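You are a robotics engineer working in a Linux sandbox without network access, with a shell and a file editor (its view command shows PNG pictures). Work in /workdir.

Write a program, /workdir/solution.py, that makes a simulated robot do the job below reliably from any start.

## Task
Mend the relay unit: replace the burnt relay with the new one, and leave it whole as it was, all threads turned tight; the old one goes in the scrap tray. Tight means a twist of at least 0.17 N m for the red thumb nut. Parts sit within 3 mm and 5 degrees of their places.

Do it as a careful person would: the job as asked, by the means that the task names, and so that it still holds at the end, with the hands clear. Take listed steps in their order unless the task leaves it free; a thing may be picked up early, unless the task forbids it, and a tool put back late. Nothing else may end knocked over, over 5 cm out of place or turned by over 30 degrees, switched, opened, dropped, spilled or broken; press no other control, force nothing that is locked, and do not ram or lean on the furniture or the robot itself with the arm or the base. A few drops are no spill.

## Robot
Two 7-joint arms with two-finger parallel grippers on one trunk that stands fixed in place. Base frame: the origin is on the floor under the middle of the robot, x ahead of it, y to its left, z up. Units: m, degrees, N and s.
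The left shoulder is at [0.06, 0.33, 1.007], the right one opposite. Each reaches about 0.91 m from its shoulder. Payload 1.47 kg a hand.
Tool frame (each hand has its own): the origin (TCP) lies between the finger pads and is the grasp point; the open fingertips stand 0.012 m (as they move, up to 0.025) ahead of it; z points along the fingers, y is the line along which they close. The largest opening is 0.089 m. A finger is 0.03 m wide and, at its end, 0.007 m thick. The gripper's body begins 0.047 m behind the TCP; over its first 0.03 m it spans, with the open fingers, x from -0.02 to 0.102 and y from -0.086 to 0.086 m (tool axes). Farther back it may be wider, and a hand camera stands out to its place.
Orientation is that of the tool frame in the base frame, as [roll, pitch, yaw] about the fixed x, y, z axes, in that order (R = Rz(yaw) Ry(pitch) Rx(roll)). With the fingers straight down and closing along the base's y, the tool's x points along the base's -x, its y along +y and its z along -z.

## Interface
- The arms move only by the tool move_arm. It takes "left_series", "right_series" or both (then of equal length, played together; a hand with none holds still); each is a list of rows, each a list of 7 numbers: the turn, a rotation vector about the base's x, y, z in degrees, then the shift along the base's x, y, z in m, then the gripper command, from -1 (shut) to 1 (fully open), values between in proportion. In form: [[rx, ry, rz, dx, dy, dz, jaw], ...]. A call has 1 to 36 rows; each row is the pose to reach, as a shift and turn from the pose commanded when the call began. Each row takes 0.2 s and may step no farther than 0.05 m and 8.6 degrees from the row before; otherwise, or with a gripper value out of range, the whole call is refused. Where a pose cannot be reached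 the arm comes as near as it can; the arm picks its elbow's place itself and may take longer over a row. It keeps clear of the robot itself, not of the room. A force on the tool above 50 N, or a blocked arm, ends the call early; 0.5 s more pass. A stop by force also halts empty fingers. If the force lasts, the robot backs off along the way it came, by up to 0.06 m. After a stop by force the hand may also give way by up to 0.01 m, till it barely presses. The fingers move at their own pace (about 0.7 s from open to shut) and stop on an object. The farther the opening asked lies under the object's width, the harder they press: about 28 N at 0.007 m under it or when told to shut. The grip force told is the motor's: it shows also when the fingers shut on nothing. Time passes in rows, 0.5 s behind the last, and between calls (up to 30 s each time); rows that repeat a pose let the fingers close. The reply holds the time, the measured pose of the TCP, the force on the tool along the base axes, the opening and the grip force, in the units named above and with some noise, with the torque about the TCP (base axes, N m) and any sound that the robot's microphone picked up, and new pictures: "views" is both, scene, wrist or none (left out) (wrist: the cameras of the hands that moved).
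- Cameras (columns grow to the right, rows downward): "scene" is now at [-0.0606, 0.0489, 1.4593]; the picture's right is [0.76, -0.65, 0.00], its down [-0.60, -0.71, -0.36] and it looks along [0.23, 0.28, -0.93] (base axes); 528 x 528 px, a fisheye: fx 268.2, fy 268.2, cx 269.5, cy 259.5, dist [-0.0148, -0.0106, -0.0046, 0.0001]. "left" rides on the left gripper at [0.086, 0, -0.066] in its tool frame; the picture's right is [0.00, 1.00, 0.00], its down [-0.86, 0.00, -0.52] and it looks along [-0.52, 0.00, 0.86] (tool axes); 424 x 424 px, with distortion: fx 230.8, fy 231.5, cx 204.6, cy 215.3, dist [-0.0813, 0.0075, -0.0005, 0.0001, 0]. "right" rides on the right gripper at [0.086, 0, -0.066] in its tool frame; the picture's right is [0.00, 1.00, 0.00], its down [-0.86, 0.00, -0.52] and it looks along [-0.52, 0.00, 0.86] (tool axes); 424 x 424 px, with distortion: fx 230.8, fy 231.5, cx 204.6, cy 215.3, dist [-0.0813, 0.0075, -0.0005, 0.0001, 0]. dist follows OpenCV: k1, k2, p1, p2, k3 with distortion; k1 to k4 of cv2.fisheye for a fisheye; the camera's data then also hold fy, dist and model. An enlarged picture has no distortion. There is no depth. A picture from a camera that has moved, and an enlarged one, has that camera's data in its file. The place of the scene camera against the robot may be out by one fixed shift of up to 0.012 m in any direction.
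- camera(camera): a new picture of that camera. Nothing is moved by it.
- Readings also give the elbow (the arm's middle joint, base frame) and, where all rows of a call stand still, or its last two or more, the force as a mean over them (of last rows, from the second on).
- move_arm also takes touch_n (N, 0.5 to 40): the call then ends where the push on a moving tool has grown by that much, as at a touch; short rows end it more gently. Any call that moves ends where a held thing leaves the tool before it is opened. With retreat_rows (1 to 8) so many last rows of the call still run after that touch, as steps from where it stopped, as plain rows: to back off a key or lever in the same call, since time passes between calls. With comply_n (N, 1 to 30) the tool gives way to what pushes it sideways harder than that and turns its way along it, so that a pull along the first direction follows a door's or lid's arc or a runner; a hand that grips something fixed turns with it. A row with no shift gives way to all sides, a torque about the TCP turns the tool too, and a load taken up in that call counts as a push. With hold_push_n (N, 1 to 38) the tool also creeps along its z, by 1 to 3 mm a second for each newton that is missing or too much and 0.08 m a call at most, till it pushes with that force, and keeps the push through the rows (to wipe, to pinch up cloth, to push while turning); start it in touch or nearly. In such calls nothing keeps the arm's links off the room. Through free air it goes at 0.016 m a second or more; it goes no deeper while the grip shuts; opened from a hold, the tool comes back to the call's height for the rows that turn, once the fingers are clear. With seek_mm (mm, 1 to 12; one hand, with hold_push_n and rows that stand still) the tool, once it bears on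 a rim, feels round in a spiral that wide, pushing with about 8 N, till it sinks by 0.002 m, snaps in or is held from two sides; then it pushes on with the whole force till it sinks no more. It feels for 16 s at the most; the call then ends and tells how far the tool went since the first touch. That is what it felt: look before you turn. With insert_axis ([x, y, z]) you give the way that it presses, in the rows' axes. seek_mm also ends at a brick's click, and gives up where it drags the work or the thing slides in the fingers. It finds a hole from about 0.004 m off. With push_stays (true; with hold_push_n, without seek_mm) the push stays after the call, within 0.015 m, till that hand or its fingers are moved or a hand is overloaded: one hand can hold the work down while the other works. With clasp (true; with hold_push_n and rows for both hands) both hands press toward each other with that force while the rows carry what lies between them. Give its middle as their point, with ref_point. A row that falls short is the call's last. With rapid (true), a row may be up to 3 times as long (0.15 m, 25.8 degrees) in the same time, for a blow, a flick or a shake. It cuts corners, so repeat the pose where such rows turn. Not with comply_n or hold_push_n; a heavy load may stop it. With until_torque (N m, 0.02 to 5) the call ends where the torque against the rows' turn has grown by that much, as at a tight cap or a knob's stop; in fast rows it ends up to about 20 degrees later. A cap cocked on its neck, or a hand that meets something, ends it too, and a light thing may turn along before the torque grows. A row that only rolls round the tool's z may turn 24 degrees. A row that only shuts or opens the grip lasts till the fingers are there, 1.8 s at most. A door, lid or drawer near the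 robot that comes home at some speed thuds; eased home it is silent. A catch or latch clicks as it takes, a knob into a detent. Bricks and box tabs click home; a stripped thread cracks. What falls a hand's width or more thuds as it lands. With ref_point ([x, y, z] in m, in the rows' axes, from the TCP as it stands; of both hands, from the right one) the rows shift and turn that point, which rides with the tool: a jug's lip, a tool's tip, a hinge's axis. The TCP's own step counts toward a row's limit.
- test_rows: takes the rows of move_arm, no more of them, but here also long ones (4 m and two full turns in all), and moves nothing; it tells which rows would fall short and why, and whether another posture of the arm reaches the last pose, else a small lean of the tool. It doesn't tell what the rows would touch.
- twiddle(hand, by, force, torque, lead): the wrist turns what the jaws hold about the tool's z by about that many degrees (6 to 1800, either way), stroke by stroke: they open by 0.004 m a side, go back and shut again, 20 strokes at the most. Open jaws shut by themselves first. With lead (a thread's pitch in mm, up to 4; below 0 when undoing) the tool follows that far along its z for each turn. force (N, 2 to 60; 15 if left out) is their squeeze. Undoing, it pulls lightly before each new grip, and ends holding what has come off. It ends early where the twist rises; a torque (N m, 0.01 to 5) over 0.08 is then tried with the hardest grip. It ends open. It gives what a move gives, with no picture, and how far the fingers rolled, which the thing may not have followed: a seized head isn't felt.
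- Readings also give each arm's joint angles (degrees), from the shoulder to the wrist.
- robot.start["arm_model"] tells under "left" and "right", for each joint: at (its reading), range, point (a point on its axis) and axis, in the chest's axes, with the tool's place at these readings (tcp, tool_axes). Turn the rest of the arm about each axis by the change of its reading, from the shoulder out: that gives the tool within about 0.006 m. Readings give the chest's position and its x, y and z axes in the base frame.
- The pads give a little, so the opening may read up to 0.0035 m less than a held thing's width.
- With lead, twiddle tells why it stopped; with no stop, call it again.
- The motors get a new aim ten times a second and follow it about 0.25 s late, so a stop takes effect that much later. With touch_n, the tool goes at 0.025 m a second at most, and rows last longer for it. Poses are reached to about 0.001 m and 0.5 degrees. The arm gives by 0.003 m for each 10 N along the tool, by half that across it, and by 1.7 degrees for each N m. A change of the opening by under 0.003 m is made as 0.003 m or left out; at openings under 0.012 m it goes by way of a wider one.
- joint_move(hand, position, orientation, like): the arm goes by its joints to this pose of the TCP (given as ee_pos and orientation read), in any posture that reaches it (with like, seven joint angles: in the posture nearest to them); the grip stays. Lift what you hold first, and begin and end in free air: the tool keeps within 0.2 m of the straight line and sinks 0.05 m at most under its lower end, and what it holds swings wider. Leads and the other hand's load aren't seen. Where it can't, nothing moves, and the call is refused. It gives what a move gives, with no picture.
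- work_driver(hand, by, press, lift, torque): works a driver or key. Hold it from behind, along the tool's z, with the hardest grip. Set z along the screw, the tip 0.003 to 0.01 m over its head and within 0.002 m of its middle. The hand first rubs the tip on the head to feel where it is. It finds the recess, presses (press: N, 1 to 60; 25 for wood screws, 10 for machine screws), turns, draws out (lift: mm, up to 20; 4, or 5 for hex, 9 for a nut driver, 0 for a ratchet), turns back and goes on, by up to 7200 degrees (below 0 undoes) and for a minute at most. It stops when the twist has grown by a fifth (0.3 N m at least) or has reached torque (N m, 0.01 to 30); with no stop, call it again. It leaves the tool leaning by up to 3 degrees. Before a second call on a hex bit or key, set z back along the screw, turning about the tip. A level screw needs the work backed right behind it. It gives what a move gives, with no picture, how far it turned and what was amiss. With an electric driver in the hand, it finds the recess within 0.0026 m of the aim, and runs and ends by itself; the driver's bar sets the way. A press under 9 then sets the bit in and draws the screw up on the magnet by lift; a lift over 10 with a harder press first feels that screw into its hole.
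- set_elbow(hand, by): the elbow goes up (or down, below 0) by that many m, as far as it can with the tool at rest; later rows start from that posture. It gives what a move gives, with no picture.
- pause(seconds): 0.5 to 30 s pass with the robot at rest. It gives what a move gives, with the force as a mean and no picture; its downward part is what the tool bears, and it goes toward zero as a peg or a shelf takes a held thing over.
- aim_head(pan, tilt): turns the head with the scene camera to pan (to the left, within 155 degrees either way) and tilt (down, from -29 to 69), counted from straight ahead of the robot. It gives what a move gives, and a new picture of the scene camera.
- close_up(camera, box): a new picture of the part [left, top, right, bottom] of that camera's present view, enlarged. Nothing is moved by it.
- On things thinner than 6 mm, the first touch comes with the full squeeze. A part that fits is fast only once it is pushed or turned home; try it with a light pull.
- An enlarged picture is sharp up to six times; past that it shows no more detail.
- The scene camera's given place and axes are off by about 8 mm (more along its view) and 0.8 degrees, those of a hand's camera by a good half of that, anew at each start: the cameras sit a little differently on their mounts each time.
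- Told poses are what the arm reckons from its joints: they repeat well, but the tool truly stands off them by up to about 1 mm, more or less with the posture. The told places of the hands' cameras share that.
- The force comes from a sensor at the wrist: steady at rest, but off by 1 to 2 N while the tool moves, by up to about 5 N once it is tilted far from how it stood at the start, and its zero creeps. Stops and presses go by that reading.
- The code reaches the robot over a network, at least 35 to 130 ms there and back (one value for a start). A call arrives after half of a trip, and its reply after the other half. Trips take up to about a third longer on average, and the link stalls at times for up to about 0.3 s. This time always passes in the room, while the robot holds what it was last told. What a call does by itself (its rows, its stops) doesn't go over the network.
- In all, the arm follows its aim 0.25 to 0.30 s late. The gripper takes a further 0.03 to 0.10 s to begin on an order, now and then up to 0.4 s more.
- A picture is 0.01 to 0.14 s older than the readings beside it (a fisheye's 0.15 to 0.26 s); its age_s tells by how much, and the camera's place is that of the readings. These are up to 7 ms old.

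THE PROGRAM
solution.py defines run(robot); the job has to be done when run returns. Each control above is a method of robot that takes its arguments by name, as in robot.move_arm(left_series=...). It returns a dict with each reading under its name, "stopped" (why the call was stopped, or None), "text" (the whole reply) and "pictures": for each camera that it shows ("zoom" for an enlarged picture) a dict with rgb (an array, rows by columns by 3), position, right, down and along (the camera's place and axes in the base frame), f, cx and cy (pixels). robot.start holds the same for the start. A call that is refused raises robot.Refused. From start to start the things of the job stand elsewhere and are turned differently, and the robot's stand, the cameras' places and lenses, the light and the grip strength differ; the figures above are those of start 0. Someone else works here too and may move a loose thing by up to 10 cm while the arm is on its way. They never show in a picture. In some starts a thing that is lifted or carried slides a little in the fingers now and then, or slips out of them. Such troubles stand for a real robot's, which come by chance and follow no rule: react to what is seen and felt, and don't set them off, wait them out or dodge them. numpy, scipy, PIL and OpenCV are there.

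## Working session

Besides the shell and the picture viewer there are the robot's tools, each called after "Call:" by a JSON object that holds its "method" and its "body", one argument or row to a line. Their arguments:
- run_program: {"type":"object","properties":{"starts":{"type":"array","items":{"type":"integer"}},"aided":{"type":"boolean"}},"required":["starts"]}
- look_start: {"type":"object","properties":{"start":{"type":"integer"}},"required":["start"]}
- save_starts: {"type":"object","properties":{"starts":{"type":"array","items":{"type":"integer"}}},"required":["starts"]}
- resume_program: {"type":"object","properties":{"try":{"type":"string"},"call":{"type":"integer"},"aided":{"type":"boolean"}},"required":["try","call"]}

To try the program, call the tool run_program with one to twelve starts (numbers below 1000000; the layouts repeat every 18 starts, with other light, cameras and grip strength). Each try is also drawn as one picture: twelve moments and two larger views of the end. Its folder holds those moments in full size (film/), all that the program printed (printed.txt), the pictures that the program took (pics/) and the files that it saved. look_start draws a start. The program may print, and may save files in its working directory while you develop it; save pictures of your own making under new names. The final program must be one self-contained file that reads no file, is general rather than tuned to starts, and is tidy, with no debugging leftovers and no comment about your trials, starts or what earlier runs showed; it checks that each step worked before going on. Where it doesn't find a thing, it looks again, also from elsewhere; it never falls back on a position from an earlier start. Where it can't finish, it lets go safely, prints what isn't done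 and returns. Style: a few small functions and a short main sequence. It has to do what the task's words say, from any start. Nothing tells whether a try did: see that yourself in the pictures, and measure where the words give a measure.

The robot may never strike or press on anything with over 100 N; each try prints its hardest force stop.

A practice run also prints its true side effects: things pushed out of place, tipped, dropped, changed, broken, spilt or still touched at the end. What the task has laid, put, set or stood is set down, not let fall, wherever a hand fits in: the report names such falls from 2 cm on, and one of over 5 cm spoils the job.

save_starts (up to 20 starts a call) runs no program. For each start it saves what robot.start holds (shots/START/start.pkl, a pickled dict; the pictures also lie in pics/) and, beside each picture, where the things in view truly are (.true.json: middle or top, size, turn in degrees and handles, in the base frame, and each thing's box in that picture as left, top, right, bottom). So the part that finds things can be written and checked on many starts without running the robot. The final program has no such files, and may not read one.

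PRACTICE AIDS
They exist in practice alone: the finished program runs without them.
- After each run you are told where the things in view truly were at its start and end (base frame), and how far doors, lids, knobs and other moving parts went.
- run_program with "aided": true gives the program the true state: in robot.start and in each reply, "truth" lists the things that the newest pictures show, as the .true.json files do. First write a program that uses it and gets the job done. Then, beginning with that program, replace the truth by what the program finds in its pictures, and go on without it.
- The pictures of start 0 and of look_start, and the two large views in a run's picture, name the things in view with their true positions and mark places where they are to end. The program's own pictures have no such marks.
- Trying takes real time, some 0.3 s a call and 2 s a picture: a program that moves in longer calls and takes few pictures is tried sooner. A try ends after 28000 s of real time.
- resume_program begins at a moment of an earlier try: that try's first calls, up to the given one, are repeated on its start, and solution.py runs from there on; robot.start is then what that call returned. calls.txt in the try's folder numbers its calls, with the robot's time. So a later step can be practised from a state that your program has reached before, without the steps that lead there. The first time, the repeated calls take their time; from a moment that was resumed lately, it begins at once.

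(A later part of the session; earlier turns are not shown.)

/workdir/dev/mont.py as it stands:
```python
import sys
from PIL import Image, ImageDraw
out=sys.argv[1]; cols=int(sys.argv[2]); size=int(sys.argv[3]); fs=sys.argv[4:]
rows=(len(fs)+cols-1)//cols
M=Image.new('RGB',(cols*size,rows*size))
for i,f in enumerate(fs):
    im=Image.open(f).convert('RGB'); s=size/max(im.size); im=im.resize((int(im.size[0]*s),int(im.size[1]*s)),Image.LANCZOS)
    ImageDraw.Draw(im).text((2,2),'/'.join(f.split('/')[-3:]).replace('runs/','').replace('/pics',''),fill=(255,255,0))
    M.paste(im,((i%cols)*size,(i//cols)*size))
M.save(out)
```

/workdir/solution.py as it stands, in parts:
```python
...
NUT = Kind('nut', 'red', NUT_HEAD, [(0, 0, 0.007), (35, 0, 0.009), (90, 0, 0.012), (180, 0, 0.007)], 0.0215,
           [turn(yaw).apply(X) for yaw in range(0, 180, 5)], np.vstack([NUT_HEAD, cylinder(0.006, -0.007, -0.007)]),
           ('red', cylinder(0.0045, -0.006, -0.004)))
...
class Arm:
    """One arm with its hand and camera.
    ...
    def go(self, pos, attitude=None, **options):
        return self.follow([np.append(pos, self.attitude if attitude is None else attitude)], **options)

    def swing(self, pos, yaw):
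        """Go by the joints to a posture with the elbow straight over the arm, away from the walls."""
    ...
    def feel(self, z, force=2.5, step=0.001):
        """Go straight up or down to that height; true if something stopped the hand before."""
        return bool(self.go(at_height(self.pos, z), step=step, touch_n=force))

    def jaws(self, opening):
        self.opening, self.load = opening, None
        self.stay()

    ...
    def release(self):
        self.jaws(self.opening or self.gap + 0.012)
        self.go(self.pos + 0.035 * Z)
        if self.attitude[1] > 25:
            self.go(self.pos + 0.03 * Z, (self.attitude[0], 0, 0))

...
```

View /workdir/dev/m.png

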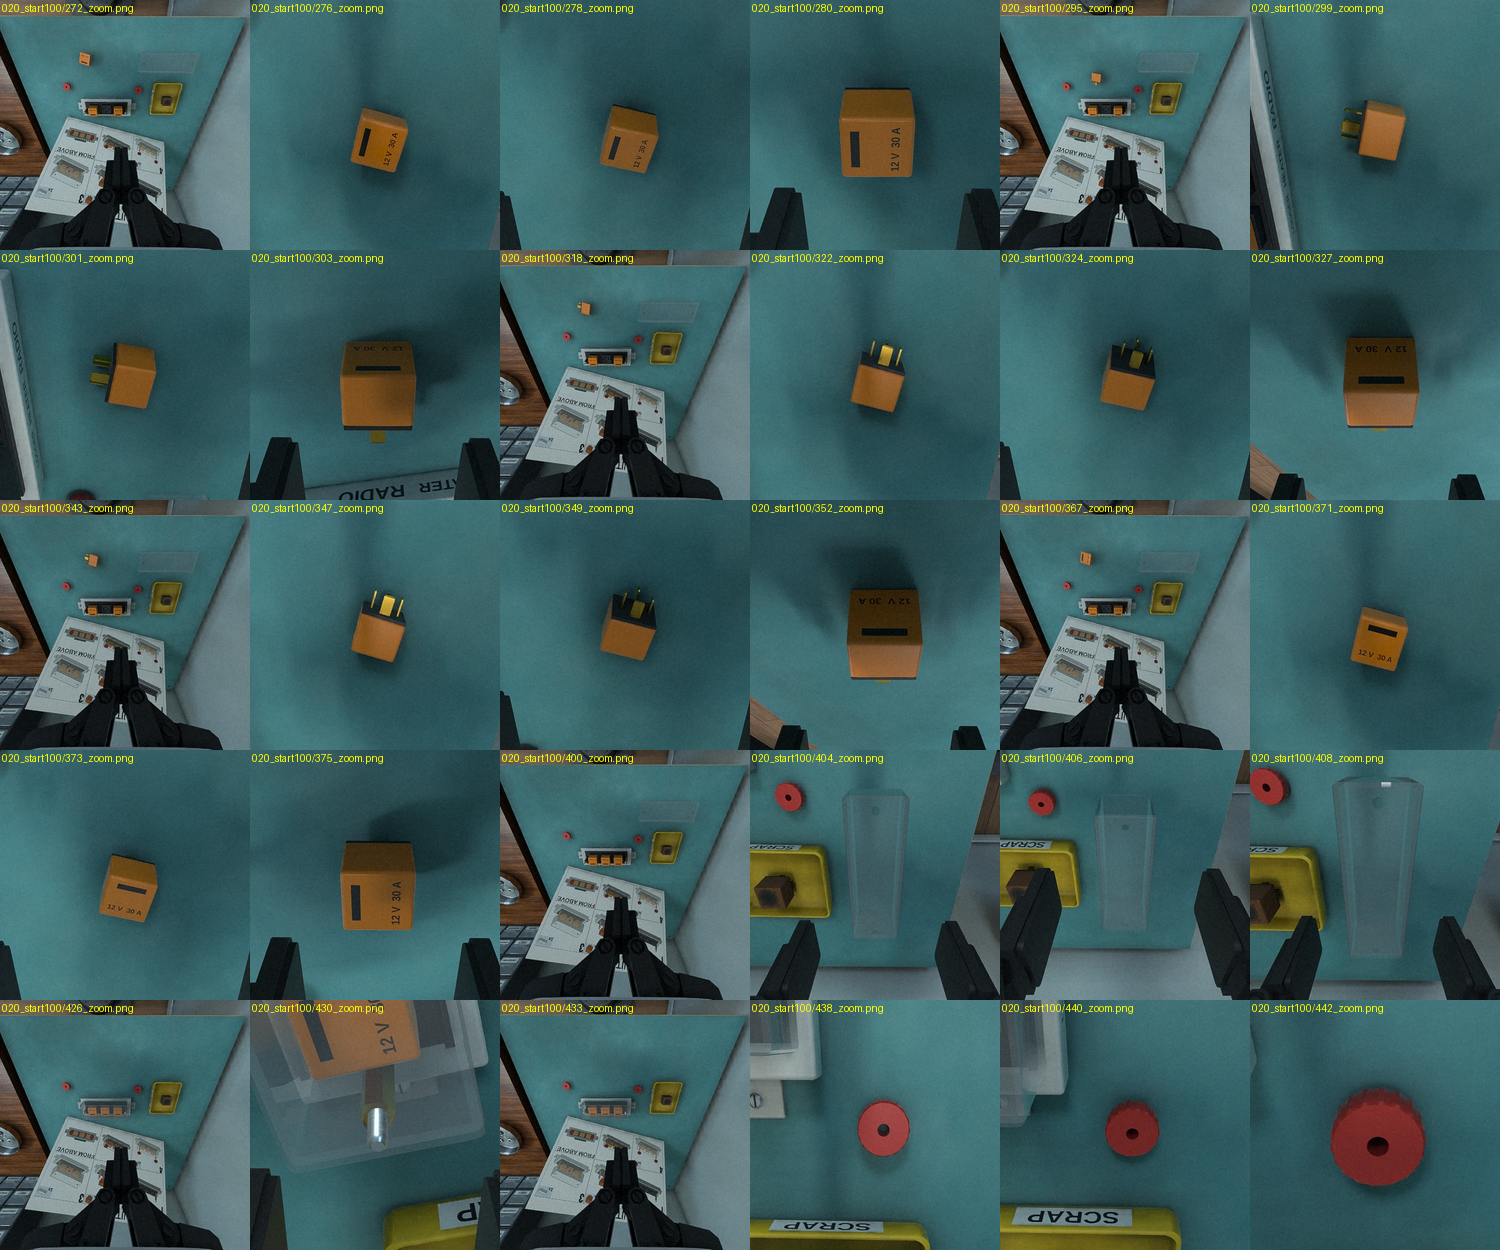

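Call:
{"method": "run_program", "body": {
  "starts": [112,113,114,115,116,117,218,319,420,521,622,723]
}}

```text
start 112: the program ran to its end; ended at 1414 s after 458 calls; force stops 0; side effects: none; picture: runs/021_start112/film.png
truly, at the start (base frame, m): clear relay cover middle [0.65, 0.1, 0.783], turned -90.0 degrees; relay middle [0.65, 0.142, 0.782], turned -90.0 degrees; relay middle [0.719, -0.037, 0.754], turned 109.0 degrees; relay middle [0.65, 0.058, 0.782], turned -90.0 degrees; red thumb nut middle [0.65, 0.167, 0.814], turned -90.0 degrees; red thumb nut middle [0.65, 0.033, 0.814], turned -90.0 degrees; burnt relay middle [0.65, 0.1, 0.782], turned -90.0 degrees; switcher scrap top [0.677, 0.296, 0.744], turned -123.0 degrees
truly, at the end (base frame, m): clear relay cover middle [0.65, 0.1, 0.783], turned -90.0 degrees; relay middle [0.65, 0.142, 0.782], turned -90.0 degrees; relay middle [0.65, 0.1, 0.782], turned -90.0 degrees; relay middle [0.65, 0.058, 0.782], turned -90.0 degrees; red thumb nut middle [0.65, 0.167, 0.814], turned -76.0 degrees; red thumb nut middle [0.65, 0.033, 0.814], turned -77.0 degrees; burnt relay middle [0.676, 0.296, 0.762], turned -90.0 degrees; switcher scrap top [0.677, 0.296, 0.744], turned -123.0 degrees; scrap tray middle [0.677, 0.296, 0.751], turned -123.0 degrees
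truly, parts that move: top left desk drawer slides from 0 (shut) to 330 (open) mm: 0 at the start, 0 to 0 on the way, 0 at the end
the new relay is no longer where it was; looking again
The relay unit is mended.

start 113: the program ran to its end; ended at 1406 s after 441 calls; force stops 0; side effects: none; picture: runs/021_start113/film.png
truly, at the start (base frame, m): clear relay cover middle [0.55, 0.1, 0.783], turned -90.0 degrees; relay middle [0.55, 0.142, 0.782], turned -90.0 degrees; relay middle [0.533, -0.056, 0.754], turned 43.0 degrees; relay middle [0.55, 0.058, 0.782], turned -90.0 degrees; red thumb nut middle [0.55, 0.167, 0.814], turned -90.0 degrees; red thumb nut middle [0.55, 0.033, 0.814], turned -90.0 degrees; burnt relay middle [0.55, 0.1, 0.782], turned -90.0 degrees; switcher scrap top [0.39, 0.091, 0.744], turned -15.0 degrees; scrap tray middle [0.39, 0.091, 0.751], turned -15.0 degrees; wing nut middle [0.652, -0.32, 0.784], turned -90.0 degrees
truly, at the end (base frame, m): clear relay cover middle [0.55, 0.1, 0.783], turned -90.0 degrees; relay middle [0.55, 0.142, 0.782], turned -90.0 degrees; relay middle [0.55, 0.1, 0.782], turned -90.0 degrees; relay middle [0.55, 0.058, 0.782], turned -90.0 degrees; red thumb nut middle [0.55, 0.167, 0.814], turned -44.0 degrees; red thumb nut middle [0.55, 0.033, 0.814], turned -80.0 degrees; burnt relay middle [0.392, 0.092, 0.762], turned -90.0 degrees; switcher scrap top [0.39, 0.091, 0.744], turned -15.0 degrees; relay unit leaflet middle [0.788, 0.179, 0.873], turned -84.0 degrees; parts scale tare button middle [0.614, -0.585, 0.779], slid to -0.0 (shut 0.0, open 0.002); scrap tray middle [0.39, 0.091, 0.751], turned -15.0 degrees; wing nut middle [0.652, -0.32, 0.784],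 turned -90.0 degrees; steel parts dish middle [0.67, -0.32, 0.781], turned -90.0 degrees; nut middle [0.69, -0.34, 0.778], turned -50.0 degrees; parts scale middle [0.7, -0.53, 0.769], turned -90.0 degrees; nut middle [0.688, -0.3, 0.778], turned -80.0 degrees
truly, parts that move: parts scale tare button slides from 0 (shut) to 2 (open) mm: -0 at the start, -0 to -0 on the way, -0 at the end; top left desk drawer slides from 0 (shut) to 330 (open) mm: 0 at the start, 0 to 0 on the way, 0 at the end
The relay unit is mended.

start 114: the program ran to its end; ended at 1438 s after 471 calls; force stops 0; side effects: none; picture: runs/021_start114/film.png
truly, at the start (base frame, m): clear relay cover middle [0.6, 0.1, 0.783], turned -90.0 degrees; relay middle [0.6, 0.142, 0.782], turned -90.0 degrees; relay middle [0.518, 0.058, 0.754], turned 141.0 degrees; relay middle [0.6, 0.058, 0.782], turned -90.0 degrees; red thumb nut middle [0.6, 0.167, 0.814], turned -90.0 degrees; red thumb nut middle [0.6, 0.033, 0.814], turned -90.0 degrees; burnt relay middle [0.6, 0.1, 0.782], turned -90.0 degrees; switcher scrap top [0.621, 0.341, 0.744], turned -111.0 degrees; scrap tray middle [0.621, 0.341, 0.751], turned -111.0 degrees; wing nut middle [0.702, -0.32, 0.784], turned -90.0 degrees
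truly, at the end (base frame, m): clear relay cover middle [0.6, 0.1, 0.783], turned -90.0 degrees; relay middle [0.6, 0.142, 0.782], turned -90.0 degrees; relay middle [0.6, 0.1, 0.782], turned -90.0 degrees; relay middle [0.6, 0.058, 0.782], turned -90.0 degrees; red thumb nut middle [0.6, 0.167, 0.814], turned -10.0 degrees; red thumb nut middle [0.6, 0.033, 0.814], turned -80.0 degrees; burnt relay middle [0.623, 0.341, 0.762], turned -90.0 degrees; switcher scrap top [0.621, 0.341, 0.744], turned -111.0 degrees; scrap tray middle [0.621, 0.341, 0.751], turned -111.0 degrees; parts scale tare button middle [0.664, -0.585, 0.779], slid to -0.0 (shut 0.0, open 0.002)
truly, parts that move: parts scale tare button slides from 0 (shut) to 2 (open) mm: -0 at the start, -0 to -0 on the way, -0 at the end
the cover slipped out of the fingers; looking again
The relay unit is mended.

start 115: the program ran to its end; ended at 1394 s after 439 calls; force stops 0; side effects: none; picture: runs/021_start115/film.png
truly, at the start (base frame, m): clear relay cover middle [0.7, 0.1, 0.783], turned -90.0 degrees; relay middle [0.7, 0.142, 0.782], turned -90.0 degrees; relay middle [0.606, 0.005, 0.754], turned 118.0 degrees; relay middle [0.7, 0.058, 0.782], turned -90.0 degrees; red thumb nut middle [0.7, 0.167, 0.814], turned -90.0 degrees; red thumb nut middle [0.7, 0.033, 0.814], turned -90.0 degrees; burnt relay middle [0.7, 0.1, 0.782], turned -90.0 degrees; switcher scrap top [0.637, 0.284, 0.744], turned 76.0 degrees; scrap tray middle [0.637, 0.284, 0.751], turned 76.0 degrees
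truly, at the end (base frame, m): clear relay cover middle [0.7, 0.1, 0.783], turned -90.0 degrees; relay middle [0.7, 0.142, 0.782], turned -90.0 degrees; relay middle [0.7, 0.1, 0.782], turned -90.0 degrees; relay middle [0.7, 0.058, 0.782], turned -90.0 degrees; red thumb nut middle [0.7, 0.167, 0.814], turned -84.0 degrees; burnt relay middle [0.638, 0.284, 0.762], turned -90.0 degrees; switcher scrap top [0.637, 0.284, 0.744], turned 76.0 degrees; scrap tray middle [0.637, 0.284, 0.751], turned 76.0 degrees
truly, parts that move: top left desk drawer slides from 0 (shut) to 330 (open) mm: 0 at the start, 0 to 0 on the way, 0 at the end
The relay unit is mended.

start 116: the program ran to its end; ended at 1423 s after 466 calls; force stops 0; side effects: none; picture: runs/021_start116/film.png
truly, at the start (base frame, m): clear relay cover middle [0.6, 0.1, 0.783], turned -90.0 degrees; relay middle [0.6, 0.142, 0.782], turned -90.0 degrees; relay middle [0.754, -0.109, 0.754], turned -71.0 degrees; relay middle [0.6, 0.058, 0.782], turned -90.0 degrees; red thumb nut middle [0.6, 0.167, 0.814], turned -90.0 degrees; red thumb nut middle [0.6, 0.033, 0.814], turned -90.0 degrees; burnt relay middle [0.6, 0.1, 0.782], turned -90.0 degrees; switcher scrap top [0.578, 0.278, 0.744], turned -115.0 degrees; scrap tray middle [0.578, 0.278, 0.751], turned -115.0 degrees; wing nut middle [0.702, -0.32, 0.784], turned -90.0 degrees; nut middle [0.738, -0.3, 0.778], turned -80.0 degrees; steel parts dish middle [0.72, -0.32, 0.781], turned -90.0 degrees
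truly, at the end (base frame, m): clear relay cover middle [0.6, 0.1, 0.783], turned -90.0 degrees; relay middle [0.6, 0.142, 0.782], turned -90.0 degrees; relay middle [0.6, 0.1, 0.782], turned -90.0 degrees; relay middle [0.6, 0.058, 0.782], turned -90.0 degrees; red thumb nut middle [0.6, 0.167, 0.814], turned -74.0 degrees; red thumb nut middle [0.6, 0.033, 0.814], turned -76.0 degrees; burnt relay middle [0.577, 0.279, 0.762], turned -90.0 degrees; switcher scrap top [0.578, 0.278, 0.744], turned -115.0 degrees; scrap tray middle [0.578, 0.278, 0.751], turned -115.0 degrees; relay unit leaflet middle [0.834, 0.23, 0.873], turned -85.0 degrees; parts scale tare button middle [0.664, -0.585, 0.779], slid to -0.0 (shut 0.0, open 0.002)
truly, parts that move: parts scale tare button slides from 0 (shut) to 2 (open) mm: -0 at the start, -0 to -0 on the way, -0 at the end; feet drawer slides from 0 (shut) to 125 (open) mm: 0 at the start, 0 to 0 on the way, 0 at the end; nuts drawer slides from 0 (shut) to 125 (open) mm: 0 at the start, 0 to 0 on the way, 0 at the end; top left desk drawer slides from 0 (shut) to 330 (open) mm: 0 at the start, 0 to 0 on the way, 0 at the end
the new relay slipped out of the fingers; looking again
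The relay unit is mended.

start 117: the program ran to its end; ended at 1416 s after 442 calls; force stops 0; side effects: none; picture: runs/021_start117/film.png
truly, at the start (base frame, m): clear relay cover middle [0.65, 0.1, 0.783], turned -90.0 degrees; relay middle [0.65, 0.142, 0.782], turned -90.0 degrees; relay middle [0.696, -0.028, 0.754], turned -169.0 degrees; relay middle [0.65, 0.058, 0.782], turned -90.0 degrees; red thumb nut middle [0.65, 0.167, 0.814], turned -90.0 degrees; red thumb nut middle [0.65, 0.033, 0.814], turned -90.0 degrees; burnt relay middle [0.65, 0.1, 0.782], turned -90.0 degrees; switcher scrap top [0.658, 0.286, 0.744], turned -165.0 degrees; scrap tray middle [0.658, 0.286, 0.751], turned -165.0 degrees
truly, at the end (base frame, m): clear relay cover middle [0.65, 0.1, 0.783], turned -90.0 degrees; relay middle [0.65, 0.142, 0.782], turned -90.0 degrees; relay middle [0.65, 0.1, 0.782], turned -90.0 degrees; relay middle [0.65, 0.058, 0.782], turned -90.0 degrees; red thumb nut middle [0.65, 0.167, 0.814], turned -46.0 degrees; red thumb nut middle [0.65, 0.033, 0.814], turned -80.0 degrees; burnt relay middle [0.659, 0.287, 0.762], turned -90.0 degrees; switcher scrap top [0.658, 0.286, 0.744], turned -165.0 degrees; scrap tray middle [0.658, 0.286, 0.751], turned -165.0 degrees
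truly, parts that move: top left desk drawer slides from 0 (shut) to 330 (open) mm: 0 at the start, 0 to 0 on the way, 0 at the end
The relay unit is mended.

start 218: the program ran to its end; ended at 1365 s after 440 calls; force stops 0; side effects: none; picture: runs/021_start218/film.png
truly, at the start (base frame, m): clear relay cover middle [0.6, 0.1, 0.783], turned -90.0 degrees; relay middle [0.6, 0.142, 0.782], turned -90.0 degrees; relay middle [0.425, -0.01, 0.754], turned 84.0 degrees; relay middle [0.6, 0.058, 0.782], turned -90.0 degrees; red thumb nut middle [0.6, 0.167, 0.814], turned -90.0 degrees; red thumb nut middle [0.6, 0.033, 0.814], turned -90.0 degrees; burnt relay middle [0.6, 0.1, 0.782], turned -90.0 degrees; switcher scrap top [0.527, 0.306, 0.744], turned -68.0 degrees; scrap tray middle [0.527, 0.306, 0.751], turned -68.0 degrees
truly, at the end (base frame, m): clear relay cover middle [0.6, 0.1, 0.783], turned -90.0 degrees; relay middle [0.6, 0.142, 0.782], turned -90.0 degrees; relay middle [0.6, 0.1, 0.782], turned -90.0 degrees; relay middle [0.6, 0.058, 0.782], turned -90.0 degrees; red thumb nut middle [0.6, 0.167, 0.814], turned -35.0 degrees; red thumb nut middle [0.6, 0.033, 0.814], turned -79.0 degrees; burnt relay middle [0.529, 0.308, 0.762], turned -90.0 degrees; switcher scrap top [0.527, 0.306, 0.744], turned -68.0 degrees; scrap tray middle [0.527, 0.306, 0.751], turned -68.0 degrees; parts scale tare button middle [0.664, -0.585, 0.779], slid to -0.0 (shut 0.0, open 0.002)
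truly, parts that move: parts scale tare button slides from 0 (shut) to 2 (open) mm: -0 at the start, -0 to -0 on the way, -0 at the end; top left desk drawer slides from 0 (shut) to 330 (open) mm: 0 at the start, 0 to 0 on the way, 0 at the end
The relay unit is mended.

start 319: the program ran to its end; ended at 1396 s after 437 calls; force stops 0; side effects: none; picture: runs/021_start319/film.png
truly, at the start (base frame, m): clear relay cover middle [0.6, 0.1, 0.783], turned -90.0 degrees; relay middle [0.6, 0.142, 0.782], turned -90.0 degrees; relay middle [0.493, 0.087, 0.754], turned -148.0 degrees; relay middle [0.6, 0.058, 0.782], turned -90.0 degrees; red thumb nut middle [0.6, 0.167, 0.814], turned -90.0 degrees; red thumb nut middle [0.6, 0.033, 0.814], turned -90.0 degrees; burnt relay middle [0.6, 0.1, 0.782], turned -90.0 degrees; switcher scrap top [0.604, 0.275, 0.744], turned -4.0 degrees; scrap tray middle [0.604, 0.275, 0.751], turned -4.0 degrees; wing nut middle [0.702, -0.32, 0.784], turned -90.0 degrees; nut middle [0.738, -0.3, 0.778], turned -80.0 degrees; steel parts dish middle [0.72, -0.32, 0.781], turned -90.0 degrees
truly, at the end (base frame, m): clear relay cover middle [0.6, 0.1, 0.783], turned -90.0 degrees; relay middle [0.6, 0.142, 0.782], turned -90.0 degrees; relay middle [0.599, 0.1, 0.782], turned -90.0 degrees; relay middle [0.6, 0.058, 0.782], turned -90.0 degrees; red thumb nut middle [0.6, 0.167, 0.814], turned -77.0 degrees; red thumb nut middle [0.6, 0.033, 0.814], turned -80.0 degrees; burnt relay middle [0.606, 0.276, 0.762], turned -90.0 degrees; switcher scrap top [0.605, 0.275, 0.744], turned -4.0 degrees; scrap tray middle [0.605, 0.275, 0.751], turned -4.0 degrees; relay unit leaflet middle [0.851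, 0.21, 0.873], turned -80.0 degrees; parts scale tare button middle [0.664, -0.585, 0.779], slid to -0.0 (shut 0.0, open 0.002)
truly, parts that move: top left desk drawer slides from 0 (shut) to 330 (open) mm: 0 at the start, 0 to 0 on the way, 0 at the end; parts scale tare button slides from 0 (shut) to 2 (open) mm: -0 at the start, -0 to -0 on the way, -0 at the end
The relay unit is mended.

start 420: the program ran to its end; ended at 1419 s after 444 calls; force stops 0; side effects: none; picture: runs/021_start420/film.png
truly, at the start (base frame, m): clear relay cover middle [0.6, 0.1, 0.783], turned -90.0 degrees; relay middle [0.6, 0.142, 0.782], turned -90.0 degrees; relay middle [0.518, 0.058, 0.754], turned 141.0 degrees; relay middle [0.6, 0.058, 0.782], turned -90.0 degrees; red thumb nut middle [0.6, 0.167, 0.814], turned -90.0 degrees; red thumb nut middle [0.6, 0.033, 0.814], turned -90.0 degrees; burnt relay middle [0.6, 0.1, 0.782], turned -90.0 degrees; switcher scrap top [0.621, 0.341, 0.744], turned -111.0 degrees; scrap tray middle [0.621, 0.341, 0.751], turned -111.0 degrees; wing nut middle [0.702, -0.32, 0.784], turned -90.0 degrees; nut middle [0.738, -0.3, 0.778], turned -80.0 degrees; steel parts dish middle [0.72, -0.32, 0.781], turned -90.0 degrees
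truly, at the end (base frame, m): clear relay cover middle [0.6, 0.1, 0.783], turned -90.0 degrees; relay middle [0.6, 0.142, 0.782], turned -90.0 degrees; relay middle [0.6, 0.1, 0.782], turned -90.0 degrees; relay middle [0.6, 0.058, 0.782], turned -90.0 degrees; red thumb nut middle [0.6, 0.167, 0.814], turned -44.0 degrees; red thumb nut middle [0.6, 0.033, 0.814], turned -85.0 degrees; burnt relay middle [0.622, 0.34, 0.762], turned -90.0 degrees; switcher scrap top [0.621, 0.341, 0.744], turned -111.0 degrees; scrap tray middle [0.621, 0.341, 0.751], turned -111.0 degrees; parts scale tare button middle [0.664, -0.585, 0.779], slid to -0.0 (shut 0.0, open 0.002)
truly, parts that move: top left desk drawer slides from 0 (shut) to 330 (open) mm: 0 at the start, 0 to 0 on the way, 0 at the end; parts scale tare button slides from 0 (shut) to 2 (open) mm: -0 at the start, -0 to -0 on the way, -0 at the end
The relay unit is mended.

start 521: the program ran to its end; ended at 1474 s after 495 calls; force stops 0; side effects: none; picture: runs/021_start521/film.png
truly, at the start (base frame, m): clear relay cover middle [0.55, 0.1, 0.783], turned -90.0 degrees; relay middle [0.55, 0.142, 0.782], turned -90.0 degrees; relay middle [0.55, -0.132, 0.754], turned -173.0 degrees; relay middle [0.55, 0.058, 0.782], turned -90.0 degrees; red thumb nut middle [0.55, 0.167, 0.814], turned -90.0 degrees; red thumb nut middle [0.55, 0.033, 0.814], turned -90.0 degrees; burnt relay middle [0.55, 0.1, 0.782], turned -90.0 degrees; switcher scrap top [0.553, 0.326, 0.744], turned -114.0 degrees; scrap tray middle [0.553, 0.326, 0.751], turned -114.0 degrees
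truly, at the end (base frame, m): clear relay cover middle [0.55, 0.1, 0.783], turned -90.0 degrees; relay middle [0.55, 0.142, 0.782], turned -90.0 degrees; relay middle [0.55, 0.1, 0.782], turned -91.0 degrees; relay middle [0.55, 0.058, 0.782], turned -90.0 degrees; red thumb nut middle [0.55, 0.167, 0.814], turned -74.0 degrees; red thumb nut middle [0.55, 0.033, 0.814], turned -77.0 degrees; burnt relay middle [0.555, 0.326, 0.762], turned -90.0 degrees; switcher scrap top [0.553, 0.326, 0.744], turned -114.0 degrees; scrap tray middle [0.553, 0.326, 0.751], turned -114.0 degrees; relay unit leaflet middle [0.83, 0.217, 0.873], turned -102.0 degrees; parts scale tare button middle [0.614, -0.585, 0.779], slid to -0.0 (shut 0.0, open 0.002); wing nut middle [0.652, -0.32, 0.784], turned -90.0 degrees; steel parts dish middle [0.67, -0.32, 0.781], turned -90.0 degrees; nut middle [0.69, -0.34, 0.778], turned -50.0 degrees; parts scale middle [0.7, -0.53, 0.769], turned -90.0 degrees
truly, parts that move: parts scale tare button slides from 0 (shut) to 2 (open) mm: -0 at the start, -0 to -0 on the way, -0 at the end; top left desk drawer slides from 0 (shut) to 330 (open) mm: 0 at the start, 0 to 0 on the way, 0 at the end
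the new relay slipped out of the fingers; looking again
The relay unit is mended.

start 622: the program ran to its end; ended at 1423 s after 459 calls; force stops 0; side effects: none; picture: runs/021_start622/film.png
truly, at the start (base frame, m): clear relay cover middle [0.55, 0.1, 0.783], turned -90.0 degrees; relay middle [0.55, 0.142, 0.782], turned -90.0 degrees; relay middle [0.467, -0.082, 0.754], turned 146.0 degrees; relay middle [0.55, 0.058, 0.782], turned -90.0 degrees; red thumb nut middle [0.55, 0.167, 0.814], turned -90.0 degrees; red thumb nut middle [0.55, 0.033, 0.814], turned -90.0 degrees; burnt relay middle [0.55, 0.1, 0.782], turned -90.0 degrees; switcher scrap top [0.519, 0.304, 0.744], turned -1.0 degrees; wing nut middle [0.652, -0.32, 0.784], turned -90.0 degrees; nut middle [0.688, -0.3, 0.778], turned -80.0 degrees; relay unit leaflet middle [0.747, 0.115, 0.873], turned -107.0 degrees; scrap tray middle [0.519, 0.304, 0.751], turned -1.0 degrees; steel parts dish middle [0.67, -0.32, 0.781], turned -90.0 degrees; nut middle [0.69, -0.34, 0.778], turned -50.0 degrees
truly, at the end (base frame, m): clear relay cover middle [0.551, 0.1, 0.783], turned -90.0 degrees; relay middle [0.55, 0.142, 0.782], turned -90.0 degrees; relay middle [0.55, 0.1, 0.782], turned -90.0 degrees; relay middle [0.55, 0.058, 0.782], turned -90.0 degrees; red thumb nut middle [0.55, 0.167, 0.814], turned -39.0 degrees; red thumb nut middle [0.55, 0.033, 0.814], turned -68.0 degrees; burnt relay middle [0.522, 0.305, 0.762], turned -90.0 degrees; switcher scrap top [0.519, 0.304, 0.744], turned -1.0 degrees; scrap tray middle [0.519, 0.304, 0.751], turned -1.0 degrees; relay unit leaflet middle [0.747, 0.115, 0.873], turned -107.0 degrees; parts scale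 tare button middle [0.614, -0.585, 0.779], slid to -0.0 (shut 0.0, open 0.002); wing nut middle [0.652, -0.32, 0.784], turned -90.0 degrees; steel parts dish middle [0.67, -0.32, 0.781], turned -90.0 degrees; nut middle [0.69, -0.34, 0.778], turned -50.0 degrees; parts scale middle [0.7, -0.53, 0.769], turned -90.0 degrees; nut middle [0.688, -0.3, 0.778], turned -80.0 degrees
truly, parts that move: top left desk drawer slides from 0 (shut) to 330 (open) mm: 0 at the start, 0 to 0 on the way, 0 at the end; parts scale tare button slides from 0 (shut) to 2 (open) mm: -0 at the start, -0 to -0 on the way, -0 at the end
The relay unit is mended.

start 723: the program ran to its end; ended at 1373 s after 441 calls; force stops 0; side effects: none; picture: runs/021_start723/film.png
truly, at the start (base frame, m): clear relay cover middle [0.6, 0.15, 0.783], turned -90.0 degrees; relay middle [0.6, 0.192, 0.782], turned -90.0 degrees; relay middle [0.472, 0.165, 0.754], turned 90.0 degrees; relay middle [0.6, 0.108, 0.782], turned -90.0 degrees; red thumb nut middle [0.6, 0.217, 0.814], turned -90.0 degrees; red thumb nut middle [0.6, 0.083, 0.814], turned -90.0 degrees; burnt relay middle [0.6, 0.15, 0.782], turned -90.0 degrees; switcher scrap top [0.541, 0.373, 0.744], turned -72.0 degrees; scrap tray middle [0.541, 0.373, 0.751], turned -72.0 degrees; relay unit leaflet middle [0.817, 0.138, 0.873], turned -80.0 degrees; wing nut middle [0.702, -0.27, 0.784], turned -90.0 degrees
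truly, at the end (base frame, m): clear relay cover middle [0.6, 0.15, 0.783], turned -90.0 degrees; relay middle [0.6, 0.192, 0.782], turned -90.0 degrees; relay middle [0.6, 0.15, 0.782], turned -90.0 degrees; relay middle [0.6, 0.108, 0.782], turned -90.0 degrees; red thumb nut middle [0.6, 0.217, 0.814], turned -46.0 degrees; red thumb nut middle [0.6, 0.083, 0.814], turned -76.0 degrees; burnt relay middle [0.543, 0.374, 0.762], turned -90.0 degrees; switcher scrap top [0.541, 0.373, 0.744], turned -72.0 degrees; scrap tray middle [0.541, 0.373, 0.751], turned -72.0 degrees; parts scale tare button middle [0.664, -0.535, 0.779], slid to -0.0 (shut 0.0, open 0.002); relay unit leaflet middle [0.817, 0.138, 0.873], turned -80.0 degrees
truly, parts that move: parts scale tare button slides from 0 (shut) to 2 (open) mm: -0 at the start, -0 to -0 on the way, -0 at the end
The relay unit is mended.
```

```bash
cd /workdir; cp solution.py dev/final_solution.py; md5sum solution.py runs/021_start114/solution.py runs/020_start104/solution.py
tail -2 runs/021_start114/calls.txt; tail -2 runs/020_start104/calls.txt
f=$(ls runs/021_start115/pics/*_zoom.png | tail -8 | head -4); python3 dev/mont.py dev/m.png 4 380 $f
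cat > dev/twist_test.py <<'EOF'


def run(robot):
    shots = {side: robot.camera(camera=side) for side in ('right', 'left')}
    robot.start['pictures'] = {side: shots[side]['pictures'][side] for side in shots}
    arm = Arm(robot, 'left')
    cover = [t for t in shots['left']['truth'] if 'cover' in str(t.get('name'))]
    print(cover)
    middle = np.array(_U)
    arm.opening = 0.038
    arm.swing(np.array([middle[0] - 0.05, middle[1], 0.90]), 90)
    for side in (1, -1):
        stud = np.array([middle[0], middle[1] + 0.067 * side, 0.814])
        arm.opening = 0.038
        arm.go(stud + 0.06 * Z, (100, 0, 0))
        arm.feel(stud[2] + NUT.grip, 4, 0.004)
        zero = np.array(robot.pause(seconds=1)['left_wrist_torque'])
        arm.jaws(0)
        pos, line = arm.pos.copy(), []
        for k in range(0, 25):
            arm.go(pos, (100 - k, 0, 0))
            reply = robot.pause(seconds=0.5)
            twist = reply['left_wrist_torque'][2] - zero[2]
            line.append((k, round(twist, 3)))
            if abs(twist) > 0.19:
                break
        print('nut', side, 'gap', arm.gap, 'wrist turn, twist:', line)
        arm.release()
        arm.go(stud + 0.06 * Z)
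    arm.swing(np.array([0.5, middle[1], 1.05]), 10)
EOF
cat dev/final_solution.py dev/twist_test.py > solution.py; echo "_U = (0.6, 0.1)" >> solution.py; python3 -m py_compile solution.py
```

```text
5965835f11ed50c641bb8afa2825d26d  solution.py
5965835f11ed50c641bb8afa2825d26d  runs/021_start114/solution.py
5965835f11ed50c641bb8afa2825d26d  runs/020_start104/solution.py
470 1435.1 s move_arm
471 1437.7 s joint_move
532 1582.0 s move_arm
533 1584.6 s joint_move
```

View /workdir/dev/m.png

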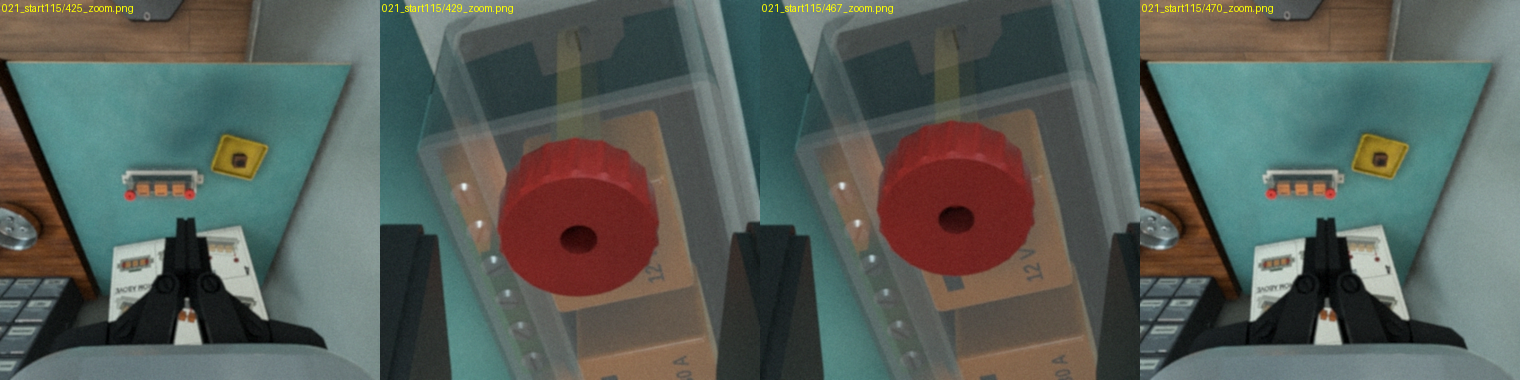

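Call:
{"method": "resume_program", "body": {
  "try": "021_start114",
  "call": 471,
  "aided": true
}}

```text
start 114: the program ran to its end; ended at 1525 s after 81 calls; force stops 0; side effects: none; picture: runs/022_start114/film.png
truly, at the start (base frame, m): clear relay cover middle [0.6, 0.1, 0.783], turned -90.0 degrees; relay middle [0.6, 0.142, 0.782], turned -90.0 degrees; relay middle [0.518, 0.058, 0.754], turned 141.0 degrees; relay middle [0.6, 0.058, 0.782], turned -90.0 degrees; red thumb nut middle [0.6, 0.167, 0.814], turned -90.0 degrees; red thumb nut middle [0.6, 0.033, 0.814], turned -90.0 degrees; burnt relay middle [0.6, 0.1, 0.782], turned -90.0 degrees; switcher scrap top [0.621, 0.341, 0.744], turned -111.0 degrees; scrap tray middle [0.621, 0.341, 0.751], turned -111.0 degrees; wing nut middle [0.702, -0.32, 0.784], turned -90.0 degrees
truly, at the end (base frame, m): clear relay cover middle [0.6, 0.1, 0.783], turned -90.0 degrees; relay middle [0.6, 0.142, 0.782], turned -90.0 degrees; relay middle [0.6, 0.1, 0.782], turned -90.0 degrees; relay middle [0.6, 0.058, 0.782], turned -90.0 degrees; red thumb nut middle [0.6, 0.167, 0.814], turned -20.0 degrees; red thumb nut middle [0.6, 0.033, 0.814], turned -90.0 degrees; burnt relay middle [0.623, 0.341, 0.762], turned -90.0 degrees; switcher scrap top [0.621, 0.341, 0.744], turned -111.0 degrees; scrap tray middle [0.621, 0.341, 0.751], turned -111.0 degrees; parts scale tare button middle [0.664, -0.585, 0.779], slid to -0.0 (shut 0.0, open 0.002); relay unit leaflet middle [0.891, 0.136, 0.873], turned -110.0 degrees
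truly, parts that move: parts scale tare button slides from 0 (shut) to 2 (open) mm: -0 at the start, -0 to -0 on the way, -0 at the end
[{'name': 'clear relay cover', 'centre': [0.6, 0.1, 0.783], 'size': [0.156, 0.052, 0.047], 'yaw': -90.0, 'tilt': 0, 'foot_top_z': [0.76, 0.807]}]
nut 1 gap 0.0239 wrist turn, twist: [(0, np.float64(-0.03)), (1, np.float64(0.11)), (2, np.float64(0.13)), (3, np.float64(0.1)), (4, np.float64(0.1)), (5, np.float64(0.07)), (6, np.float64(0.1)), (7, np.float64(0.07)), (8, np.float64(0.09)), (9, np.float64(0.14)), (10, np.float64(0.11)), (11, np.float64(0.14)), (12, np.float64(0.14)), (13, np.float64(0.08)), (14, np.float64(0.12)), (15, np.float64(0.25))]
nut -1 gap 0.0239 wrist turn, twist: [(0, np.float64(-0.01)), (1, np.float64(0.09)), (2, np.float64(0.09)), (3, np.float64(0.17)), (4, np.float64(0.09)), (5, np.float64(0.15)), (6, np.float64(0.11)), (7, np.float64(0.12)), (8, np.float64(0.18)), (9, np.float64(0.11)), (10, np.float64(0.17)), (11, np.float64(0.16)), (12, np.float64(0.16)), (13, np.float64(0.18)), (14, np.float64(0.21))]
```

```bash
cd /workdir; cat dev/wrap.py | head -70; d=$(ls -d runs/019_* | head -1); grep -n "twiddle" $d/log.txt | tail -22 | cut -c1-600
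```

```text
# ---- development wrapper
import sys as _sys, pickle as _pickle, time as _time
_run = run
_DROPS = {}      # kind name -> (chance per loaded call, most)
class _Proxy:
    def __init__(s, robot):
        s._r = robot; s.start = robot.start; s.Refused = robot.Refused; s._f = open('log.txt', 'w'); s._n = 0; s._t = 0
        s._rng = np.random.default_rng(int(robot.start['pictures']['left']['rgb'].sum())); s._dropped = {}; s._elbow = 0
    def note(s, *a):
        s._f.write('      # ' + ' '.join(str(x) for x in a) + '\n'); s._f.flush()
    def _drop(s, side, kw):
        arm = next(a for a in _arms if a.side == side); key = side + '_series'; rows = kw[key]
        if not arm.load or 'hold_push_n' in kw or kw.get('touch_n', 9) < 4.5 or arm.load.name not in _DROPS: return None
        chance, most = _DROPS[arm.load.name]
        if s._dropped.get(arm.load.name, 0) >= most or s._rng.random() > chance * len(rows) / 20: return None
        s._dropped[arm.load.name] = s._dropped.get(arm.load.name, 0) + 1
        k = int(s._rng.integers(len(rows))) + 1; wide = 2 * (arm.gap + 0.02) / WIDEST - 1
        s._r.move_arm(**{key: rows[:k]})
        r = s._r.move_arm(**{key: [[0] * 6 + [wide]]})
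        print('INJECTED drop of', arm.load.name, 'at', r[side + '_ee_pos'], 'row', k, 'of', len(rows))
        s._r.move_arm(**{key: [[0] * 5 + [0.03, wide]]})
        r = dict(s._r.move_arm(**{key: [[0] * 6 + [-1]]})); r['stopped'] = 'the held thing left the tool'
        return r
    def __getattr__(s, name):
        def call(**kw):
            f = _sys._getframe(1); chain = []
            while f and f.f_code.co_name != 'run':
                if f.f_code.co_name not in ('play', 'follow', 'stay', 'go', 'attempt', '<listcomp>'): chain.append(f.f_code.co_name)
                f = f.f_back
            s._n += 1
            side = 'right' if 'right_series' in kw or kw.get('hand') == 'right' or kw.get('camera') == 'right' else 'left'
            opt = {k: (len(v) if k.endswith('series') else v) for k, v in kw.items() if k not in ('hand', 'camera', 'like', 'box', 'position', 'orientation')}
            try:
                r = (name == 'move_arm' and s._drop(side, kw)) or getattr(s._r, name)(**kw)
            except Exception as e:
                s.note('REFUSED', name, opt, e); raise
            s._t = r.get('t', s._t)
            line = f"{s._n} t{s._t} {'<'.join(chain[:4])} {name} {opt}"
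            if side + '_ee_pos' in r and name != 'close_up':
                e = (Rotation.from_euler('xyz', r[side + '_orientation'], degrees=True) * Arm.DOWN).as_euler('ZYX', degrees=True).round().astype(int).tolist()
                line += f" {r[side+'_ee_pos']} {e} gap {r[side+'_finger_gap']} F{r[side+'_contact_force']}"
                s._elbow = max(s._elbow, r['left_elbow'][1])
                extra = [l for l in r['text'].split('\n') if not l.startswith(('left_', 'right_', 'chest', 'head', 't: ', 'hardest press')) and 'joints allow' not in l and 'stops so far' not in l]
                if extra: line += ' || ' + ' | '.join(extra)
                line += f" JOINTS {np.round(r[side+'_joint angles']).astype(int).tolist()} elbow {r[side+'_elbow']}"
            for cam, p in r.get('pictures', {}).items():
                from PIL import Image
                tag = f"{s._n:04d}_{chain[1] if len(chain) > 1 else 'x'}"
                Image.fromarray(p['rgb']).save(tag + '.jpg', quality=92)
                _pickle.dump(dict(pic=p, truth=r.get('truth'), arms={a.side: dict(pos=a.pose.pos, rot=a.pose.rot.as_matrix(), mount=a.mount, gains=a.gains, gap=a.gap) for a in _arms}), open(tag + '.pkl', 'wb'))
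                if r.get('truth'):
                    line += ' TRUTH ' + '; '.join(f"{t['name']} {t.get('centre')} {t.get('yaw')} {t.get('tilt', '')}" for t in r['truth'] if any(k in t['name'] for k in ('thumb nut', 'relay', 'scrap tray')) and 'leaflet' not in t['name'] and 'centre' in t)
            s._f.write(line + '\n'); s._f.flush()
            return r
        return call
_arms = []
def _fmt(x):
    if isinstance(x, Pose): return f"P({np.round(x.pos, 4).tolist()},yaw {yaw_of(x):.0f},tip {tipped(x):.0f})"
    if isinstance(x, Grasp): return f"G({x.arm.side},{np.round(x.offset * 1e3, 1).tolist()},{np.round(x.attitude).tolist()},{x.opening:.3f})"
    if isinstance(x, np.ndarray): return str(np.round(x, 4).tolist())
    if isinstance(x, (tuple, list)): return '(' + ','.join(_fmt(y) for y in x) + ')'
    if isinstance(x, (float, np.floating)): return f'{x:.4f}'
    if isinstance(x, Kind): return x.name
    return str(x)[:60]
def run(robot):
    import warnings; warnings.simplefilter('ignore')
    p = _Proxy(robot); g = globals()
    init = Arm.__init__
459:393 t1240.7 twiddle<put_nut_on twiddle {'by': 225, 'force': 30, 'lead': 0.8, 'torque': 0.25} [0.5502, 0.0333, 0.8388] [75, 0, 0] gap 0.0381 F[0.4, -1.4, -0.8] || fingers rolled: 225.0 | strokes: 2 JOINTS [12, 30, 22, 101, -14, 52, -65] elbow [0.2387, 0.272, 1.2379]
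460:394 t1244.4 twiddle<put_nut_on move_arm {'left_series': 15} [0.55, 0.0327, 0.8388] [-172, 0, 0] gap 0.0381 F[0.2, -1.3, -0.8] JOINTS [29, 28, 3, 101, -2, 51, 40] elbow [0.219, 0.2389, 1.2419]
461:395 t1248.2 twiddle<put_nut_on move_arm {'left_series': 15} [0.5501, 0.0326, 0.8385] [-60, 0, 0] gap 0.0381 F[0.6, -1.3, -0.7] JOINTS [45, 29, -16, 101, 10, 52, 145] elbow [0.2009, 0.2081, 1.2387]
462:396 t1257.6 twiddle<put_nut_on twiddle {'by': 225, 'force': 30, 'lead': 0.8, 'torque': 0.25} [0.5501, 0.0332, 0.839] [75, 0, 0] gap 0.0376 F[0.5, -1.5, -0.6] || fingers rolled: 225.0 | strokes: 2 JOINTS [11, 30, 23, 101, -14, 52, -65] elbow [0.24, 0.2729, 1.2371]
463:397 t1261.5 twiddle<put_nut_on move_arm {'left_series': 16} [0.5498, 0.0327, 0.8387] [-169, 0, 1] gap 0.0376 F[0.7, -1.5, -0.9] JOINTS [28, 28, 3, 102, -1, 51, 43] elbow [0.219, 0.2409, 1.242]
464:398 t1265.4 twiddle<put_nut_on move_arm {'left_series': 15} [0.5501, 0.0316, 0.8386] [-60, 0, 0] gap 0.0376 F[0.3, -1.2, -0.9] JOINTS [45, 29, -16, 102, 10, 51, 145] elbow [0.1999, 0.209, 1.2402]
465:399 t1274.7 twiddle<put_nut_on twiddle {'by': 225, 'force': 30, 'lead': 0.8, 'torque': 0.25} [0.5505, 0.0344, 0.838] [75, 0, 0] gap 0.036 F[0.5, -1.3, -0.7] || fingers rolled: 225.0 | strokes: 2 JOINTS [11, 30, 24, 102, -14, 52, -64] elbow [0.2399, 0.275, 1.2379]
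466:400 t1278.6 twiddle<put_nut_on move_arm {'left_series': 16} [0.5497, 0.0332, 0.8378] [-168, 0, 0] gap 0.0392 F[0.8, -1.4, -0.7] JOINTS [28, 28, 3, 101, -2, 51, 44] elbow [0.22, 0.2402, 1.2409]
467:401 t1282.3 twiddle<put_nut_on move_arm {'left_series': 15} [0.5499, 0.0325, 0.8376] [-60, 0, 0] gap 0.0392 F[0.3, -1.4, -1.0] JOINTS [45, 29, -16, 101, 10, 51, 145] elbow [0.201, 0.2101, 1.24]
468:402 t1291.6 twiddle<put_nut_on twiddle {'by': 225, 'force': 30, 'lead': 0.8, 'torque': 0.25} [0.5505, 0.0335, 0.8383] [75, 0, 0] gap 0.0376 F[0.5, -1.2, -0.7] || fingers rolled: 225.0 | strokes: 2 JOINTS [10, 30, 24, 101, -15, 52, -64] elbow [0.241, 0.275, 1.2371]
469:403 t1295.5 twiddle<put_nut_on move_arm {'left_series': 16} [0.5505, 0.0334, 0.8385] [-169, 0, 0] gap 0.0376 F[0.4, -1.1, -0.7] JOINTS [28, 28, 4, 102, -2, 51, 44] elbow [0.2201, 0.2411, 1.242]
470:404 t1299.2 twiddle<put_nut_on move_arm {'left_series': 15} [0.5504, 0.033, 0.8381] [-60, 0, 0] gap 0.0376 F[0.5, -1.2, -0.7] JOINTS [44, 29, -15, 101, 10, 51, 145] elbow [0.202, 0.21, 1.2402]
471:405 t1308.5 twiddle<put_nut_on twiddle {'by': 225, 'force': 30, 'lead': 0.8, 'torque': 0.25} [0.5503, 0.0334, 0.8376] [75, 0, 0] gap 0.0381 F[0.4, -1.2, -0.5] || fingers rolled: 225.0 | strokes: 2 JOINTS [10, 30, 24, 101, -15, 52, -64] elbow [0.2408, 0.2749, 1.2371]
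472:406 t1312.4 twiddle<put_nut_on move_arm {'left_series': 16} [0.5497, 0.0329, 0.8375] [-169, 0, 0] gap 0.0381 F[0.4, -1.1, -0.5] JOINTS [28, 28, 4, 102, -2, 50, 44] elbow [0.2199, 0.2419, 1.242]
473:407 t1316.1 twiddle<put_nut_on move_arm {'left_series': 15} [0.55, 0.0322, 0.8376] [-60, 0, 0] gap 0.0381 F[0.3, -1.0, -0.7] JOINTS [44, 29, -15, 101, 9, 51, 146] elbow [0.2021, 0.2101, 1.24]
474:408 t1325.4 twiddle<put_nut_on twiddle {'by': 225, 'force': 30, 'lead': 0.8, 'torque': 0.25} [0.5504, 0.0338, 0.8375] [75, 0, 0] gap 0.0376 F[0.5, -1.2, -0.7] || fingers rolled: 225.0 | strokes: 2 JOINTS [10, 30, 24, 101, -15, 52, -64] elbow [0.241, 0.275, 1.2369]
475:409 t1329.1 twiddle<put_nut_on move_arm {'left_series': 15} [0.5504, 0.0333, 0.8374] [-172, 0, 0] gap 0.0376 F[0.2, -1.2, -0.5] JOINTS [27, 28, 4, 101, -2, 51, 40] elbow [0.2219, 0.242, 1.241]
476:410 t1332.8 twiddle<put_nut_on move_arm {'left_series': 15} [0.5499, 0.0327, 0.8371] [-60, 0, 0] gap 0.0376 F[0.4, -1.0, -0.8] JOINTS [44, 29, -15, 102, 10, 51, 145] elbow [0.2019, 0.2109, 1.2402]
477:411 t1342.3 twiddle<put_nut_on twiddle {'by': 225, 'force': 30, 'lead': 0.8, 'torque': 0.25} [0.5501, 0.0332, 0.8367] [75, 0, 0] gap 0.036 F[0.5, -1.1, -0.7] || fingers rolled: 225.0 | strokes: 2 JOINTS [10, 30, 24, 101, -15, 52, -64] elbow [0.2421, 0.276, 1.236]
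478:412 t1346.4 twiddle<put_nut_on move_arm {'left_series': 16} [0.55, 0.0324, 0.8372] [-169, 0, 0] gap 0.0392 F[0.3, -1.1, -0.5] JOINTS [28, 28, 4, 102, -2, 50, 44] elbow [0.2199, 0.2411, 1.2421]
479:413 t1350.3 twiddle<put_nut_on move_arm {'left_series': 15} [0.5498, 0.0324, 0.8365] [-60, 0, 0] gap 0.0392 F[0.2, -0.9, -0.6] JOINTS [44, 29, -15, 102, 9, 51, 145] elbow [0.202, 0.211, 1.2401]
480:414 t1365.3 twiddle<put_nut_on twiddle {'by': 225, 'force': 30, 'lead': 0.8, 'torque': 0.25} [0.5501, 0.0333, 0.8361] [-85, 0, 0] gap 0.0371 F[0.6, -1.1, -0.7] || fingers rolled: 40.0 | strokes: 2 | stopped: the twist at the wrist rose to the torque asked for JOINTS [40, 28, -10, 101, 7, 51, 121] elbow [0.207, 0.218, 1.2399]
```

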